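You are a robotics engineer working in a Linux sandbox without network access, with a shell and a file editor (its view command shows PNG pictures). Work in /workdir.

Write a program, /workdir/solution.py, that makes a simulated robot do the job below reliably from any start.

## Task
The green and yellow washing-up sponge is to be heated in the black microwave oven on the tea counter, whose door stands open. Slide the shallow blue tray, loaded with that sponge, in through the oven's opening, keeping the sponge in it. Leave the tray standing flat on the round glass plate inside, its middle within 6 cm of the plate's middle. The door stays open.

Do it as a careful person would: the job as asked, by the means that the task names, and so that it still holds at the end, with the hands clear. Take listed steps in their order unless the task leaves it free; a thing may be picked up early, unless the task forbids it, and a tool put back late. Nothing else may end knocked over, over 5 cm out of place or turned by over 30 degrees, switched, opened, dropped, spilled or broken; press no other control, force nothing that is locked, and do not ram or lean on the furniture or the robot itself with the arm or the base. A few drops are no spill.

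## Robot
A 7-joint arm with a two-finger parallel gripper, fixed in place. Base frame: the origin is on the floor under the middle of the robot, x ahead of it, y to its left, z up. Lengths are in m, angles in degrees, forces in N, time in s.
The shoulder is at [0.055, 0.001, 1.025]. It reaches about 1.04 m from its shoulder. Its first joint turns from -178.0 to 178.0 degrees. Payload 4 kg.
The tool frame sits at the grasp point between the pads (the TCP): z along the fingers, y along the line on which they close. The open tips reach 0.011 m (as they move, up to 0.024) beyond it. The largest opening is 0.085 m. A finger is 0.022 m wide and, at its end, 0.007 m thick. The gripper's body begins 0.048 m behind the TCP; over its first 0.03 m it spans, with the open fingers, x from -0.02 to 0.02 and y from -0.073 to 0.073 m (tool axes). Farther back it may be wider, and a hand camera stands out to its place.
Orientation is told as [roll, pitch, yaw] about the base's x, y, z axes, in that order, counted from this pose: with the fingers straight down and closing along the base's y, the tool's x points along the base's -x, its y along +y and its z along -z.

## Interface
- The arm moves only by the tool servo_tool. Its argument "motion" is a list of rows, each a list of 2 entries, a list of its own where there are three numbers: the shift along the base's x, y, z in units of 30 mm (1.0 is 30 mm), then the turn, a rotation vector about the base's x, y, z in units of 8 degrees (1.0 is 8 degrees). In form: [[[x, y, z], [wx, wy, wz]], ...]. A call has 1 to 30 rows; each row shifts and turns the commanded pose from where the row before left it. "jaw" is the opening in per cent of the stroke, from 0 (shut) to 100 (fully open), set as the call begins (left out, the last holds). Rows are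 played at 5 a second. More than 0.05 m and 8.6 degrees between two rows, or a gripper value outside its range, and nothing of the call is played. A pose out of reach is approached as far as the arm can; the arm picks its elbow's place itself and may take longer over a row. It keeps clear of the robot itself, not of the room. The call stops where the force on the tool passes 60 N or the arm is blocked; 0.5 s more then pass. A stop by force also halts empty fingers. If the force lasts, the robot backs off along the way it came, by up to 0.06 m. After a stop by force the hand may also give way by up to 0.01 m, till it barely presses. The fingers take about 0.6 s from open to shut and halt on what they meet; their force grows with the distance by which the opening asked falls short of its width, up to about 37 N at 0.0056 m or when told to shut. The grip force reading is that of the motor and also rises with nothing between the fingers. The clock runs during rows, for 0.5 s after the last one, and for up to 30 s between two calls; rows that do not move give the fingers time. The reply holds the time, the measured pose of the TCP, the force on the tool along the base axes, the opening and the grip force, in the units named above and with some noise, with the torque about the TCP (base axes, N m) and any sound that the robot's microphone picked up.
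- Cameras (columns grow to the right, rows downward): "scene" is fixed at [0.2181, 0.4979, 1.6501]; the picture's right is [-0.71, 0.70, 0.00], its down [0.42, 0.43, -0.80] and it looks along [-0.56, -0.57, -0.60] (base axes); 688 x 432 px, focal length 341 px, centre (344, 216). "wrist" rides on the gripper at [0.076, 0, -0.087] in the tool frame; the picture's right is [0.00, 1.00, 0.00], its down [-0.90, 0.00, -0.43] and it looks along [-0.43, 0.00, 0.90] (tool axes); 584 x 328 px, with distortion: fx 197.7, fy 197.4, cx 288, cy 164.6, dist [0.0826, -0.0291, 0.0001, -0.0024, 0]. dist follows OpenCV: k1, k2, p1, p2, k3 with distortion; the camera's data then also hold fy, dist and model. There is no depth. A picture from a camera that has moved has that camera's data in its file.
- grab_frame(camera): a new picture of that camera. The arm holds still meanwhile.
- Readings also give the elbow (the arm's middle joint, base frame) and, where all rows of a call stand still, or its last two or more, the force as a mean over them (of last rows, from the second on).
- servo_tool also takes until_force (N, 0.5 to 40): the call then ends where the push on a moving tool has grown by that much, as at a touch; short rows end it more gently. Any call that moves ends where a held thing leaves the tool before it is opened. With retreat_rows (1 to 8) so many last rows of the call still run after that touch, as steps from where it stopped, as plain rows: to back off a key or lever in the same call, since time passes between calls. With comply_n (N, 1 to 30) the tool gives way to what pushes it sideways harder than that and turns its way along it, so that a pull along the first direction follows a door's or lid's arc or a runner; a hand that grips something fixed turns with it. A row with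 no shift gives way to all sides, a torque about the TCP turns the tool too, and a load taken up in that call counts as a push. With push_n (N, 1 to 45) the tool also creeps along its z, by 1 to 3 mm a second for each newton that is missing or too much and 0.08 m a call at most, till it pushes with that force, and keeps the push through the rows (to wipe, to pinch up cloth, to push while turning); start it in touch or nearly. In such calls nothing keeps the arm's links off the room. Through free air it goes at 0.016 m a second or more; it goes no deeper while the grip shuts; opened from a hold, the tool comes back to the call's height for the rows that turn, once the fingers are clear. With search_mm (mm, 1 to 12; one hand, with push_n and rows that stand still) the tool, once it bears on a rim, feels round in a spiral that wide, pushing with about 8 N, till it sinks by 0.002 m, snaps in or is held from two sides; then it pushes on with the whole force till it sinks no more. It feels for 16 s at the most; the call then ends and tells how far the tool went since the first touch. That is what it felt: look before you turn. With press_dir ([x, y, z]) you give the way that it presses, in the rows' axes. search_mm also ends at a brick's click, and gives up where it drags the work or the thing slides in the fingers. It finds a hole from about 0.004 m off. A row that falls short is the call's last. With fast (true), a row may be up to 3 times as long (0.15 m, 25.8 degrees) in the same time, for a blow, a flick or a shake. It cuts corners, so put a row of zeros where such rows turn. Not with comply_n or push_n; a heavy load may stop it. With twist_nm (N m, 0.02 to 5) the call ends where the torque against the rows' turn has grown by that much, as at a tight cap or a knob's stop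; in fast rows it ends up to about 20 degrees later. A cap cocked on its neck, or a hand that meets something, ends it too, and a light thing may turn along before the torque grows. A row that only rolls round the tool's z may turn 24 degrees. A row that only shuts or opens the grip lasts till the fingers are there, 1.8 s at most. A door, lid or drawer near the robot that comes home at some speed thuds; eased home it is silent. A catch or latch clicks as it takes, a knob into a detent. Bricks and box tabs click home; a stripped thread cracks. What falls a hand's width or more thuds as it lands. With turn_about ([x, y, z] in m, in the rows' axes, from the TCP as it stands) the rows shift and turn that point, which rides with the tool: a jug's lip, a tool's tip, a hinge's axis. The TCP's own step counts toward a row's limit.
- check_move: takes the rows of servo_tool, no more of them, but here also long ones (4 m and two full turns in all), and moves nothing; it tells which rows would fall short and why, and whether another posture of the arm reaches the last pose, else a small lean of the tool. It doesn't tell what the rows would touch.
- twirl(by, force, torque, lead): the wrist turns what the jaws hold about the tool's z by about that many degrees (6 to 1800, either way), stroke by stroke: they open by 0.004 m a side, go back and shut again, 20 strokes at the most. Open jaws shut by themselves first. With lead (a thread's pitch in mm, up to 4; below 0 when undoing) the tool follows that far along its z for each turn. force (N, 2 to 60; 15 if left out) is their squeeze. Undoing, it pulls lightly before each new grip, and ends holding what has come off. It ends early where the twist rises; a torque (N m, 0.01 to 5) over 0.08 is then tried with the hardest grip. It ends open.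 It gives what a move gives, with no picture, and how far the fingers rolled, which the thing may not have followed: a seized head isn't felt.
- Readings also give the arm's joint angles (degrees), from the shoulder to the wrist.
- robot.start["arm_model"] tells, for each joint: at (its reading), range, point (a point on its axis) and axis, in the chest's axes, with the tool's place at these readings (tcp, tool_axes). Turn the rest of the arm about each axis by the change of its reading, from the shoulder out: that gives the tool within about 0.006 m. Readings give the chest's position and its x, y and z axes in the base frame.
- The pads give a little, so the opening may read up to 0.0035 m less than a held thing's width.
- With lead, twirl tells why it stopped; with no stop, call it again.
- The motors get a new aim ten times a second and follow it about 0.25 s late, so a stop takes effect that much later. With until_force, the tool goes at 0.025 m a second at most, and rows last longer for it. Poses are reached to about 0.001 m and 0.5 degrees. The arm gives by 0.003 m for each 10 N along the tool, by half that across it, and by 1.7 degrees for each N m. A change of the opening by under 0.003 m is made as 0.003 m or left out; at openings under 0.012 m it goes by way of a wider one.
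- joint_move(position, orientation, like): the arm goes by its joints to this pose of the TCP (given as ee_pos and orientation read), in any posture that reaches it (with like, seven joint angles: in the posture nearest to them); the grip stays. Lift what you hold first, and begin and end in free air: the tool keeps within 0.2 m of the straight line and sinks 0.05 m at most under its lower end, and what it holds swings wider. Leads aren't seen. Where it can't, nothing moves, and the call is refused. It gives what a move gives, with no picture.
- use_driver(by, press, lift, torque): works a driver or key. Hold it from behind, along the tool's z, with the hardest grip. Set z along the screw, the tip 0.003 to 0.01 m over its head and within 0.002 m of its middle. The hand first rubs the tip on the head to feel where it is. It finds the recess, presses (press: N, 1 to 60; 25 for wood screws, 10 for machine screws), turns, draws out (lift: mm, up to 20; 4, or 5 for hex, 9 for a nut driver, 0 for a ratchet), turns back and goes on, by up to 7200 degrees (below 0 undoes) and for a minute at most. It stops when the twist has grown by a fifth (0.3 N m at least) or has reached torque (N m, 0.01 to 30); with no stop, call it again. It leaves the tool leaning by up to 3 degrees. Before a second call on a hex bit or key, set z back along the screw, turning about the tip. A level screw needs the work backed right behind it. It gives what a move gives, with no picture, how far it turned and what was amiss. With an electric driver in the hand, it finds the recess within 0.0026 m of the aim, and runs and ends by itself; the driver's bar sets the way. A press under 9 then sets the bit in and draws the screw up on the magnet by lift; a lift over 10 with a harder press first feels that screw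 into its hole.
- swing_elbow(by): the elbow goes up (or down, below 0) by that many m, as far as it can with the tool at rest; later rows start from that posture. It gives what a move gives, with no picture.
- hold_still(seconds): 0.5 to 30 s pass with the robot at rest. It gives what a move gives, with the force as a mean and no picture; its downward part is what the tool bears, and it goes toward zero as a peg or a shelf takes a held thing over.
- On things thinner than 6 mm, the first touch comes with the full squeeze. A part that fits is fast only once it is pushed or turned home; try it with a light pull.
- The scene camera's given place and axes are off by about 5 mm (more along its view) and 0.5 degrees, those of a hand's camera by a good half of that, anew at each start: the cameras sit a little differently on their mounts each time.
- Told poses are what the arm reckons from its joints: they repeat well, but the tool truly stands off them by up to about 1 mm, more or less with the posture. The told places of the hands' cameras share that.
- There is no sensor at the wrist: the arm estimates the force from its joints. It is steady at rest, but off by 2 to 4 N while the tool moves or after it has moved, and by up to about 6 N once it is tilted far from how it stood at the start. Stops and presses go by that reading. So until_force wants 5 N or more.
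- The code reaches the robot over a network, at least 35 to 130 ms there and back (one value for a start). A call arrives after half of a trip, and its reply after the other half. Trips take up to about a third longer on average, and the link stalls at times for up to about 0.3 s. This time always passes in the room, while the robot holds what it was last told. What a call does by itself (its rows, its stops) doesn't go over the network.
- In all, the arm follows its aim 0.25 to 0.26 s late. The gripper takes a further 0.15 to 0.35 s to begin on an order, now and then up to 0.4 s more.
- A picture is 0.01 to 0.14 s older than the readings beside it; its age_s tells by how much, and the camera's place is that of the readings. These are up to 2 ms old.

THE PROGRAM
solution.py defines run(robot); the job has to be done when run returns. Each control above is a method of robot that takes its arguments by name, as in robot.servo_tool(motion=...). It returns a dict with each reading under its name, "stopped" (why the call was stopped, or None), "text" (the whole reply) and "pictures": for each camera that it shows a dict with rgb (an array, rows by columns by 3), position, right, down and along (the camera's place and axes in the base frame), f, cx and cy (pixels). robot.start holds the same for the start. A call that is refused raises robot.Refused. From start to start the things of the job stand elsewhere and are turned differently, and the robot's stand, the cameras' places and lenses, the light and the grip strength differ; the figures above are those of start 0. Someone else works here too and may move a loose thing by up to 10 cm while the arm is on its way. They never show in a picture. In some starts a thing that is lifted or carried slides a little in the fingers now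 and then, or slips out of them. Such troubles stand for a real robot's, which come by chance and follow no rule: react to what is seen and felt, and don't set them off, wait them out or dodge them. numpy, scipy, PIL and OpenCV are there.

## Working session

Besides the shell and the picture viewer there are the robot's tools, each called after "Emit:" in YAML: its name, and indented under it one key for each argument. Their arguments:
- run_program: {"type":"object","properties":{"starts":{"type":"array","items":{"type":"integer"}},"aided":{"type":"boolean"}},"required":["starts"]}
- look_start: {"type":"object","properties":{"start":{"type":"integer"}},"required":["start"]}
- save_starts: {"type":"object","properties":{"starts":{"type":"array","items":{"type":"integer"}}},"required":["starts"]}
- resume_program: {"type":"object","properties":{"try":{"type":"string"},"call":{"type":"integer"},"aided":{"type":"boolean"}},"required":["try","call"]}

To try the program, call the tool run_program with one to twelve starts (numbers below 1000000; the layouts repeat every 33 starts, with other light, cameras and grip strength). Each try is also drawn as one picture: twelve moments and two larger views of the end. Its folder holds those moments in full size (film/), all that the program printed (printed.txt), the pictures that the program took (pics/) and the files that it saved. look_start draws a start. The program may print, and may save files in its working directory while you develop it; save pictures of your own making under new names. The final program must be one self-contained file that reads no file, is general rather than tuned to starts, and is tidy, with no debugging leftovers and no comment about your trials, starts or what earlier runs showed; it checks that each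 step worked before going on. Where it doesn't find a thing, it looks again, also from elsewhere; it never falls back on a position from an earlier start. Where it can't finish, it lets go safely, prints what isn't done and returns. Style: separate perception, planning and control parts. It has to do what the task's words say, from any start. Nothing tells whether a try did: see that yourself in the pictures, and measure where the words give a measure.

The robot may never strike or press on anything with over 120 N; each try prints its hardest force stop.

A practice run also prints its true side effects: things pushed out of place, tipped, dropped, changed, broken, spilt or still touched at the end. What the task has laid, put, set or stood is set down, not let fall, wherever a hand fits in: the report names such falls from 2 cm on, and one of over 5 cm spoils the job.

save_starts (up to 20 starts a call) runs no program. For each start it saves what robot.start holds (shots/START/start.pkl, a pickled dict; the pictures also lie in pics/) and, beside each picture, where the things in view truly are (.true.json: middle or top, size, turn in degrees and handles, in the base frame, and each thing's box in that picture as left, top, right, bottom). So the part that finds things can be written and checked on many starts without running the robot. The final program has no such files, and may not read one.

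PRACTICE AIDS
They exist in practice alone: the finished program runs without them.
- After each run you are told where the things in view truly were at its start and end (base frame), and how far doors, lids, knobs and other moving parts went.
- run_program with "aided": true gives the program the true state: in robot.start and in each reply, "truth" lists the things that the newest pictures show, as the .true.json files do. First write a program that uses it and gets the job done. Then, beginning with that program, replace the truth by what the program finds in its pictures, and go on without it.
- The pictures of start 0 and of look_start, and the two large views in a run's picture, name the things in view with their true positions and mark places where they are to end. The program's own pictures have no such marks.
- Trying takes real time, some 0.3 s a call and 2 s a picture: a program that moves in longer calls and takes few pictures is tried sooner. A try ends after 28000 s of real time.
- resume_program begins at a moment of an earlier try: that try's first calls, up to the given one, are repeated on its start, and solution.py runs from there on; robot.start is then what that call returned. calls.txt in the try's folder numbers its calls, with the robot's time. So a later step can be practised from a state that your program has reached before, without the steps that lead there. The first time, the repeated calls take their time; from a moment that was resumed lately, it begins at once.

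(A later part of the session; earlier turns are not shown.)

```bash
cd /workdir && cat build.sh && wc -l src/*.py && cat src/a_common.py src/b_see.py
```

```text
#!/bin/sh
cd /workdir; cat src/a_common.py src/b_see.py src/c_plan.py src/d_arm.py src/e_job.py $@ > solution.py; python -m py_compile solution.py
   97 src/a_common.py
  355 src/b_see.py
  476 src/c_plan.py
   88 src/d_arm.py
  293 src/e_job.py
   61 src/x_aided.py
   22 src/x_probe.py
   50 src/z_dev.py
 1442 total
"""Put the blue tray with the sponge on the glass plate of the open microwave oven.

The hand pinches a side wall of the tray at a low dip, so that hand and camera fit through the
opening. Lengths are in m and angles in degrees; a "frame" is a 4 x 4 rigid transform.
"""
import copy
import itertools
from dataclasses import dataclass
from functools import partial

import cv2
import numpy as np
from numpy.lib.stride_tricks import sliding_window_view
from scipy import ndimage
from scipy.optimize import least_squares
from scipy.spatial import KDTree
from scipy.spatial.transform import Rotation

# ======================================================================================
# Geometry and the shapes of the things
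# ======================================================================================


def turn(axis, degrees):
    """Rotation matrices about axis 0, 1 or 2 for an angle or an array of angles."""
    angle = np.radians(degrees)
    i, j = (axis + 1) % 3, (axis + 2) % 3
    matrix = np.zeros(np.shape(angle) + (3, 3))
    matrix[..., axis, axis] = 1
    matrix[..., i, i] = matrix[..., j, j] = np.cos(angle)
    matrix[..., j, i] = np.sin(angle)
    matrix[..., i, j] = -matrix[..., j, i]
    return matrix


def frame(position, axes=np.eye(3)):
    result = np.eye(4)
    result[:3, :3], result[:3, 3] = axes, position
    return result


def level_frame(position, yaw):
    return frame(position, turn(2, yaw))


def apply(transform, points):
    return np.asarray(points, float) @ transform[:3, :3].T + transform[:3, 3]


def inverse(transform):
    return np.linalg.inv(transform)


def wrap(degrees):
    return (degrees + 180) % 360 - 180


def yaw_of(transform):
    return np.degrees(np.arctan2(transform[1, 0], transform[0, 0]))


def tilt_of(transform):
    return np.degrees(np.arccos(np.clip(transform[2, 2], -1, 1)))


def corners(box):
    """The eight corners of a box given as its x, y and z ranges."""
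    return np.array(list(itertools.product(*box)), float)


# Oven frame: origin on the counter under the door's hinge, x into the oven, y to the left.
COUNTER_HEIGHT, COUNTER_EDGE = 0.90, -0.21
OVEN_FRONT, OVEN_BACK, OVEN_RIGHT, OVEN_BOTTOM, OVEN_TOP = 0.0305, 0.355, -0.4555, 0.014, 0.268
OPENING_Y, OPENING_Z = (-0.331, -0.030), (0.038, 0.242)
LINING_LEFT, LINING_TOP = -0.010, 0.258  # outer edges of the pale band round the opening
BODY = ((OVEN_FRONT, OVEN_BACK), (OVEN_RIGHT, 0.0), (OVEN_BOTTOM, OVEN_TOP))
PANEL = ((0.001, OVEN_FRONT), (OVEN_RIGHT, -0.348), (OVEN_BOTTOM, OVEN_TOP))
DIALS = ((-0.030, 0.001), (-0.425, -0.380), (0.075, 0.215))
DOOR = ((0.0005, 0.028), (-0.343, 0.0), (0.015, 0.267))
DOOR_HANDLE = ((-0.047, 0.0), (-0.326, -0.309), (0.055, 0.227))
DOOR_OPEN = 100.0
PLATE_MIDDLE, PLATE_RADIUS = np.array([0.179, -0.181, 0.052]), 0.135
OVEN_PARTS = [PANEL, DIALS,
              (BODY[0], BODY[1], (-0.1, OPENING_Z[0])),
              (BODY[0], BODY[1], (OPENING_Z[1], OVEN_TOP)),
              (BODY[0], (OVEN_RIGHT, OPENING_Y[0]), (0, OVEN_TOP)),
              (BODY[0], (OPENING_Y[1], 0), (0, OVEN_TOP)),
              ((OVEN_BACK - 0.035, OVEN_BACK), BODY[1], (0, OVEN_TOP)),
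              ((PLATE_MIDDLE[0] - PLATE_RADIUS, OVEN_BACK), BODY[1], (0, PLATE_MIDDLE[2]))]

# Tray frame: origin in the middle of its underside, x along its length.
TRAY_HALF, TRAY_HEIGHT, TRAY_WALL = np.array([0.08, 0.06]), 0.03, 0.004
TRAY = ((-0.08, 0.08), (-0.06, 0.06), (0.0, TRAY_HEIGHT))
TRAY_OUTLINE = ((-0.0825, 0.0825), (-0.06, 0.06), (0.006, 0.029))  # with the lips at its ends
SPONGE_TOP = 0.035
HAND_CAMERA = np.array([0.076, 0.0, -0.087])  # in the tool frame
AJAR = 0.017  # opening of the jaws that straddles a wall of the tray beside the sponge


# ======================================================================================
# Perception. "Marks" lie on the edges of a shape; each is three points: one on the edge,
# one a little farther along it and one a little inside.
# ======================================================================================

# The right half of the hand, with the jaws ajar, as (y, z) in mm on the fingers' upper plane:
# its rough outline, and its straight edges as their two ends and a point on their dark side.
HAND_OUTLINE = [(68, -72), (39, -19), (23, -18), (21, 11), (15, 22)]
HAND_EDGES = [((56.9, -51.6), (40.6, -23.3), (30, -45)), ((37.5, -19.2), (32.5, -20), (35, -30)),
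              ((20.5, -13), (20.6, 8), (10, 0)), ((15.1, -12), (15.2, 10), (25, 0)),
              ((15, -13), (10, -13), (12, -25)), ((8, -33), (7.2, -48), (20, -40))]
MOUNT_SPREAD = [0.003, 0.003, 0.003, 0.25, 0.25, 0.25]  # of the hand camera about its told place


def on_fingers(points, side):
    return np.array([(11, side * y, z) for y, z in points]) / 1000


def edge_marks(first, last, inside, spacing):
    first, last = np.asarray(first, float), np.asarray(last, float)
    count = max(int(np.linalg.norm(last - first) / spacing), 2)
    points = np.linspace(first, last, count + 2)[1:-1]
    return np.stack([points, points + 0.01 * (last - first), points + 0.01 * (inside - points)], 1)


def outline_marks(box, eye, spacing):
    """Marks on the edges that bound a box as it is seen from the eye."""
    box = np.array(box)
    facing = np.stack([eye < box[:, 0], eye > box[:, 1]], 1)
    marks = [np.zeros((0, 3, 3))]
    for axis, first, second in itertools.product(range(3), (0, 1), (0, 1)):
        i, j = (axis + 1) % 3, (axis + 2) % 3
        if facing[i, first] != facing[j, second]:
            ends = box.T.copy()
            ends[:, i], ends[:, j] = box[i, first], box[j, second]
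            marks.append(edge_marks(*ends, box.mean(1), spacing))
    return np.concatenate(marks)


def hides(box, eye, points, margin):
    """Whether the box, grown by the margin, lies between the eye and each point."""
    ends = (np.transpose(box) + [[-margin], [margin]] - eye) / (points - eye + 1e-9)[..., None, :]
    near, far = ends.min(-2).max(-1), ends.max(-2).min(-1)
    return (near < far) & (near < 1) & (far > 0)


def nudge(values):
    """The frame of a small shift (three values) and turn (three more)."""
    return frame(values[:3], Rotation.from_rotvec(values[3:6], degrees=True).as_matrix())


class View:
    """A picture and its camera. For the hand camera, "tool" is the tool's frame at that time."""

    def __init__(self, picture, tool=None, mount=np.eye(4)):
        axes = np.transpose([picture[key] for key in ("right", "down", "along")])
        self.told, self.tool = frame(picture["position"], axes), tool
        self.focal = np.array([picture["f"], picture.get("fy", picture["f"])])
        self.centre = np.array([picture["cx"], picture["cy"]]) - 0.5
        self.distortion = np.array(picture.get("dist", np.zeros(5)), float)
        rgb = cv2.GaussianBlur(np.float32(picture["rgb"]), (0, 0), 0.7)
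        grey = rgb.mean(2)
        white = np.median(rgb[grey >= np.percentile(grey, 75)], axis=0)
        self.rgb = rgb * (180 / (white + 1))
        red, green, blue = np.moveaxis(self.rgb, -1, 0)
        self.darkness, self.blueness = -(red + green + blue) / 3, blue - red
        self.blue = np.uint8((blue - red > 0.3 * (blue + red + 20)) & (blue > green))
        self.sponge = np.uint8((green - blue > 0.17 * (green + blue + 20)) & (green > 0.7 * red))
        self.remount(mount)

    def remount(self, mount):
        """Take the camera to sit off its told place by this frame, and blank out the hand."""
        self.camera = self.told @ mount
        self.free = np.ones_like(self.blue)
        if self.tool is not None:
            hand = np.r_[on_fingers(HAND_OUTLINE, 1), on_fingers(HAND_OUTLINE[::-1], -1)]
            cv2.fillPoly(self.free, [np.int32(self.pixels(apply(self.tool, hand)))], 0)
            self.free = cv2.erode(self.free, np.ones((11, 11), np.uint8))

    def project(self, points):
        """Pixels of points given in the camera's frame."""
        flat = points[..., :2] / np.maximum(points[..., 2:], 1e-3)
        square = np.minimum((flat * flat).sum(-1, keepdims=True), 3.2)
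        k1, k2, p1, p2, _ = self.distortion
        skew = np.clip(2 * flat @ [[p2], [p1]], -0.1, 0.1)
        bent = flat * (1 + k1 * square + k2 * square ** 2 + skew) + square * [p2, p1]
        return bent * self.focal + self.centre

    def pixels(self, points):
        return self.project(apply(inverse(self.camera), points))

    def rays(self, pixels):
        flat = cv2.undistortPoints(((pixels - self.centre) / self.focal).reshape(-1, 1, 2),
                                   np.eye(3), self.distortion).reshape(pixels.shape)
        return flat @ self.camera[:3, :2].T + self.camera[:3, 2]

    def sample(self, image, pixels, order=0):
        return ndimage.map_coordinates(image, np.moveaxis(pixels[..., ::-1], -1, 0), order=order)

    def find_edges(self, image, marks, reach):
        """Near each mark (camera frame), where the image rises most toward the inside.

        Returns those pixels, the edges' normals, which marks are in view and which were found.
        """
        pixels, along, inside = np.moveaxis(self.project(marks), 1, 0)
        normals = (along - pixels)[:, ::-1] * [1, -1]
        normals *= np.sign((normals * (inside - pixels)).sum(1, keepdims=True))
        normals /= np.linalg.norm(normals, axis=1, keepdims=True) + 1e-12
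        offsets = np.arange(-reach - 1.5, reach + 1.6, 0.5)
        line = pixels[:, None] + offsets[:, None] * normals[:, None]
        values, free = self.sample(image, line, 1), self.sample(self.free, line)
        rise = (values[:, 4:] - values[:, :-4]) * (free[:, 4:] & free[:, :-4])
        offsets = offsets[2:-2]
        best = (rise * (1 - 0.5 * (offsets / reach) ** 2))[:, 1:-1].argmax(1) + 1
        before, peak, after = (rise[np.arange(len(best)), best + step] for step in (-1, 0, 1))
        fine = np.clip((after - before) / np.maximum(2 * peak - before - after, 1e-6), -1, 1) / 4
        in_view = self.sample(self.free, pixels) > 0
        found = in_view & (np.minimum(before, after) > 10)
        return pixels + (offsets[best] + fine)[:, None] * normals, normals, in_view, found


@dataclass
class Outline:
    """Marks to be found in an image; "placed" maps a fit's values to their frame in the camera's."""
    view: View
    image: np.ndarray
    marks: np.ndarray
    placed: callable

    def search(self, values, reach):
        pixels, normals, in_view, found = self.view.find_edges(
            self.image, apply(self.placed(values), self.marks), reach)
        self.points, self.pixels, self.normals = self.marks[found, 0], pixels[found], normals[found]
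        self.count = in_view.sum()

    def misses(self, values):
        pixels = self.view.project(apply(self.placed(values), self.points))
        return ((pixels - self.pixels) * self.normals).sum(1)


def fit_edges(outlines_at, spread, reaches):
    """Values, likely to lie within the spread, that lay outlines on the edges in their images.

    Also returns how many marks then lie on an edge, and how many are in view.
    """
    def errors(values, outlines, scale):
        misses = np.concatenate([outline.misses(values) for outline in outlines]) / scale
        return np.r_[np.sign(misses) * np.sqrt(np.log1p(misses ** 2)), 2 * values / spread]

    values = np.zeros(len(spread))
    for reach in reaches:
        outlines = outlines_at(values)
        for outline in outlines:
            outline.search(values, reach)
        values = least_squares(errors, values, x_scale=spread, args=(outlines, reach / 4),
                               max_nfev=15).x
    hits = sum((np.abs(outline.misses(values)) < 1.5).sum() for outline in outlines)
    return values, hits, sum(outline.count for outline in outlines)


def door_frame(oven, angle):
    return oven @ level_frame([0, 0, 0], -angle)


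def hand_outline(views):
    """The fingers' edges in the mean of these views, placed by a nudge of the camera."""
    marks = np.concatenate([edge_marks(*on_fingers(edge, side), 0.0015)
                            for edge in HAND_EDGES for side in (1, -1)])
    bare = copy.copy(views[0])
    bare.free = np.ones_like(bare.free)
    return Outline(bare, np.mean([view.darkness for view in views], 0), marks,
                   lambda values: inverse(bare.told @ nudge(values)) @ bare.tool)


def search_oven(views, shoulder, cell=0.008):
    """The oven frame at which the dark top of oven and door stands out best, and how well."""
    ring = np.array([(OVEN_FRONT, PANEL[1][1], 0), (OVEN_FRONT, 0, 0), (OVEN_BACK, 0, 0),
                     (OVEN_BACK, OVEN_RIGHT, 0), (0, OVEN_RIGHT, 0)])
    door = apply(door_frame(np.eye(4), DOOR_OPEN), corners(DOOR)[[0, 2, 6, 4]])
    dark, light = [], []
    for first, last in [*zip(ring, ring[1:]), door[:2], door[2:]]:
        outward = turn(2, 90) @ (last - first) / np.linalg.norm(last - first)
        points = edge_marks(first, last, first, 0.03)[:, 0]
        dark.extend(points - 0.012 * outward)
        light.extend(points + 0.014 * outward)
    span = np.arange(-1.3, 1.3, cell)
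    plane = np.stack(np.broadcast_arrays(span[:, None] + shoulder[0], span + shoulder[1],
                                         COUNTER_HEIGHT + OVEN_TOP), -1)
    maps = []
    for view in views:
        pixels = view.pixels(plane)
        shade = np.log(15 - view.sample(view.darkness, pixels, 1))
        maps.append(np.where(view.sample(view.free, pixels), shade, np.nan))
    middle = 1.3 / cell
    low, size = np.array([0.30, -0.15]), np.int32(np.array([0.55, 0.85]) / cell)
    starts = np.int32(np.round((np.array([dark, light])[..., :2] + low) / cell + middle))
    best = -np.inf, None
    for yaw in np.arange(-180, 180, 2.0):
        score = np.zeros(size, np.float32)
        for image in maps:
            turned = cv2.warpAffine(image, cv2.getRotationMatrix2D((middle, middle), -yaw, 1),
                                    image.shape)
            inside, outside = sliding_window_view(turned, size)[starts[..., 0], starts[..., 1]]
            score += np.nansum(np.clip(outside - inside, -0.2, 0.7) - 0.15, 0)
        if score.max() > best[0]:
            place = low + cell * np.array(np.unravel_index(score.argmax(), size))
            origin = np.r_[shoulder[:2], 0] + turn(2, yaw) @ [*place, COUNTER_HEIGHT]
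            best = score.max(), level_frame(origin, yaw)
    return best[1], best[0] / len(dark)


def oven_marks(eye, door_angle):
    """Marks on those edges of the oven (its frame) and the door (its own) that the eye sees."""
    door = door_frame(np.eye(4), door_angle)
    body, panel = outline_marks(BODY, eye, 0.012), outline_marks(PANEL, eye, 0.012)
    corner = np.array([OVEN_FRONT, LINING_LEFT, LINING_TOP])
    own = np.concatenate([
        body[(body[:, 0, 0] > OVEN_FRONT) | (body[:, 0, 2] > OVEN_BOTTOM)],
        panel[panel[:, 0, 2] < OVEN_TOP],
        edge_marks(corner, corner - [0, 0.32, 0], corner + [0, 0, 0.1], 0.012),
        edge_marks(corner, corner - [0, 0, 0.22], corner + [0, 0.1, 0], 0.012)])
    doors = outline_marks(DOOR, apply(inverse(door), eye), 0.012)

    def seen(points):
        return ~(hides(BODY, eye, points, -0.001) | hides(PANEL, eye, points, -0.001)
                 | hides(DOOR, apply(inverse(door), eye), apply(inverse(door), points), -0.001))

    return own[seen(own[:, 0])], doors[seen(apply(door, doors[:, 0]))]


def fit_oven(views, guess):
    """The oven's frame, its door's angle, the hand camera's mount and the share of edges found."""
    def unpack(values):
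        return guess @ level_frame(values[6:9], values[9]), DOOR_OPEN + values[10], nudge(values)

    def placed(view, on_door, values):
        oven, angle, mount = unpack(values)
        return inverse(view.told @ mount) @ (door_frame(oven, angle) if on_door else oven)

    def outlines_at(values):
        outlines = [hand]
        for view in views:
            eye = inverse(placed(view, False, values))[:3, 3]
            outlines += [Outline(view, view.darkness, marks, partial(placed, view, on_door))
                         for on_door, marks in enumerate(oven_marks(eye, unpack(values)[1]))]
        return outlines

    hand = hand_outline(views)
    spread = np.r_[MOUNT_SPREAD, 0.05, 0.05, 0.01, 5, 3]
    values, hits, count = fit_edges(outlines_at, spread, (20, 14, 10, 6, 4, 2.5))
    return *unpack(values), (hits - hand.count) / max(count - hand.count, 60)


class Sight:
    """Finds the tray, the sponge and other loose things, once the oven is known, in its frame."""

    STANDING = [0.02, 0.02, 0.0004, 0.1, 0.1, 10]  # spreads of a tray's place and turn
    HELD = [0.01, 0.002, 0.01, 2, 8, 1]
    LOOSE = [0.02, 0.02, 0.02, 10, 10, 10]

    def __init__(self, oven, door_angle):
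        self.oven, self.to_door = oven, inverse(door_frame(np.eye(4), door_angle))

    def read(self, view, image, points):
        """The image's values at these points; NaN where the hand, oven or door is in the way."""
        pixels = view.pixels(apply(self.oven, points))
        seen = view.sample(view.free, pixels) > 0
        eye, ends = apply(inverse(self.oven), view.camera[:3, 3]), points[seen]
        hidden = hides(DOOR, apply(self.to_door, eye), apply(self.to_door, ends), 0.002)
        for box in OVEN_PARTS:
            hidden |= hides(box, eye, ends, 0.002)
        seen[seen] = ~hidden
        return np.where(seen, view.sample(image, pixels), np.nan)

    def fit_tray(self, view, guess, spread, reach):
        """The tray's frame near the guess, or None if its outline is not there."""
        def placed(values):
            return inverse(view.camera) @ self.oven @ guess @ nudge(values)

        def outlines_at(values):
            marks = outline_marks(TRAY_OUTLINE, inverse(placed(values))[:3, 3], 0.004)
            seen = self.read(view, view.free, apply(guess @ nudge(values), marks[:, 0])) > 0
            return [Outline(view, view.blueness, marks[seen], placed)]

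        values, hits, count = fit_edges(outlines_at, np.array(spread), np.geomspace(reach, 2.5, 5))
        return guess @ nudge(values) if hits >= max(0.7 * count, 20) else None

    def search_tray(self, view, height, cell=0.004):
        """The tray's frame wherever it stands at this height, or None."""
        x, y = np.arange(-0.35, 0.40, cell), np.arange(-0.60, 0.70, cell)
        ground = np.stack(np.broadcast_arrays(x[:, None], y, height + 0.004), -1)
        rim = ground + [0, 0, TRAY_HEIGHT - 0.004]
        within = np.nan_to_num(2 * self.read(view, view.blue | view.sponge, rim) - 1)
        blue = self.read(view, view.blue, rim)
        around = np.nan_to_num(-blue * self.read(view, view.blue, ground))
        span = np.arange(-29, 30) * cell
        offsets = np.stack(np.broadcast_arrays(span[:, None], span, 0), -1)
        best = 0.8, None
        for yaw in np.arange(-90, 90, 3.0):
            beyond = (np.abs(offsets @ turn(2, yaw))[..., :2] - TRAY_HALF).max(-1)
            zones = (beyond < 0, np.abs(beyond + 0.005) < 0.005, np.abs(beyond - 0.008) < 0.005)
            score = sum(cv2.filter2D(evidence, -1, zone / zone.sum())
                        for evidence, zone in zip((within, np.nan_to_num(blue), around), zones))
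            if score.max() > best[0]:
                i, j = np.unravel_index(score.argmax(), score.shape)
                best = score.max(), level_frame([x[i], y[j], height], yaw)
        return None if best[1] is None else self.fit_tray(view, best[1], self.STANDING, 8)

    def sponge(self, view, tray, cell=0.004):
        """Points of the sponge's top that lie within the tray, in the tray's frame."""
        x, y = (np.arange(TRAY_WALL - half, half - TRAY_WALL, cell) for half in TRAY_HALF)
        points = np.stack(np.broadcast_arrays(x[:, None], y, SPONGE_TOP), -1)
        return points[self.read(view, view.sponge, apply(tray, points)) > 0]

    def find_tray(self, view):
        """The frame of the tray, on the counter or on the plate, or None."""
        trays = (self.search_tray(view, height) for height in (0.0, PLATE_MIDDLE[2]))
        return next((tray for tray in trays if tray is not None), None)

    def is_central(self, view, tray):
        """Whether the view shows the whole tray and what stands around it."""
        around = view.pixels(apply(self.oven @ tray, corners(TRAY) * [1.8, 2.4, 2]))
        return ((around > 0).all() and (around < view.free.shape[::-1]).all()
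                and (self.read(view, view.free, apply(tray, corners(TRAY)[1::2])) > 0).sum() >= 3)

    def clutter(self, views, tray):
        """Points of the other things on the counter, from edges matched between close views."""
        first, heights = views[0], np.arange(-0.02, 0.25, 0.005)
        edges = cv2.Canny(np.uint8(np.clip(first.rgb, 0, 255)), 30, 60) & first.free
        cover = first.pixels(apply(self.oven @ tray, 1.12 * corners(TRAY)))
        cv2.fillConvexPoly(edges, cv2.convexHull(np.int32(cover)), 0)
        patch = np.array(list(itertools.product((0, -2, 2, -4, 4), repeat=2)))
        eye = apply(inverse(self.oven), first.camera[:3, 3])
        pixels = np.argwhere(edges)[:, None, ::-1] + patch
        rays = first.rays(pixels) @ self.oven[:3, :3]
        rays /= np.minimum(rays[..., 2:], -0.1)
        feet = eye + rays[:, 0] * (0.005 - eye[2])
        wanted = (self.read(first, first.free, feet) > 0) & (feet[:, 0] > COUNTER_EDGE + 0.01)
        pixels, rays = pixels[wanted], rays[wanted]

        def colours(view, pixels):
            values = cv2.remap(view.rgb, np.float32(pixels), None, cv2.INTER_LINEAR)
            return values - 0.7 * values.mean(1, keepdims=True)

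        own = colours(first, pixels)
        costs = np.array([
            np.mean([np.abs(colours(view, view.pixels(points)) - own).mean((1, 2))
                     for view in views[1:]], 0)
            for points in (apply(self.oven, eye + rays * (height - eye[2])) for height in heights)])
        points = eye + rays[:, 0] * (heights[costs.argmin(0), None] - eye[2])
        contrast = np.minimum(own.std(1).mean(1), costs[heights < 0.011].min(0))
        points = points[(costs.min(0) < 0.4 * contrast) & (points[:, 2] < heights[-2])]
        return points[KDTree(points).query_ball_point(points, 0.012, return_length=True) >= 6]
```

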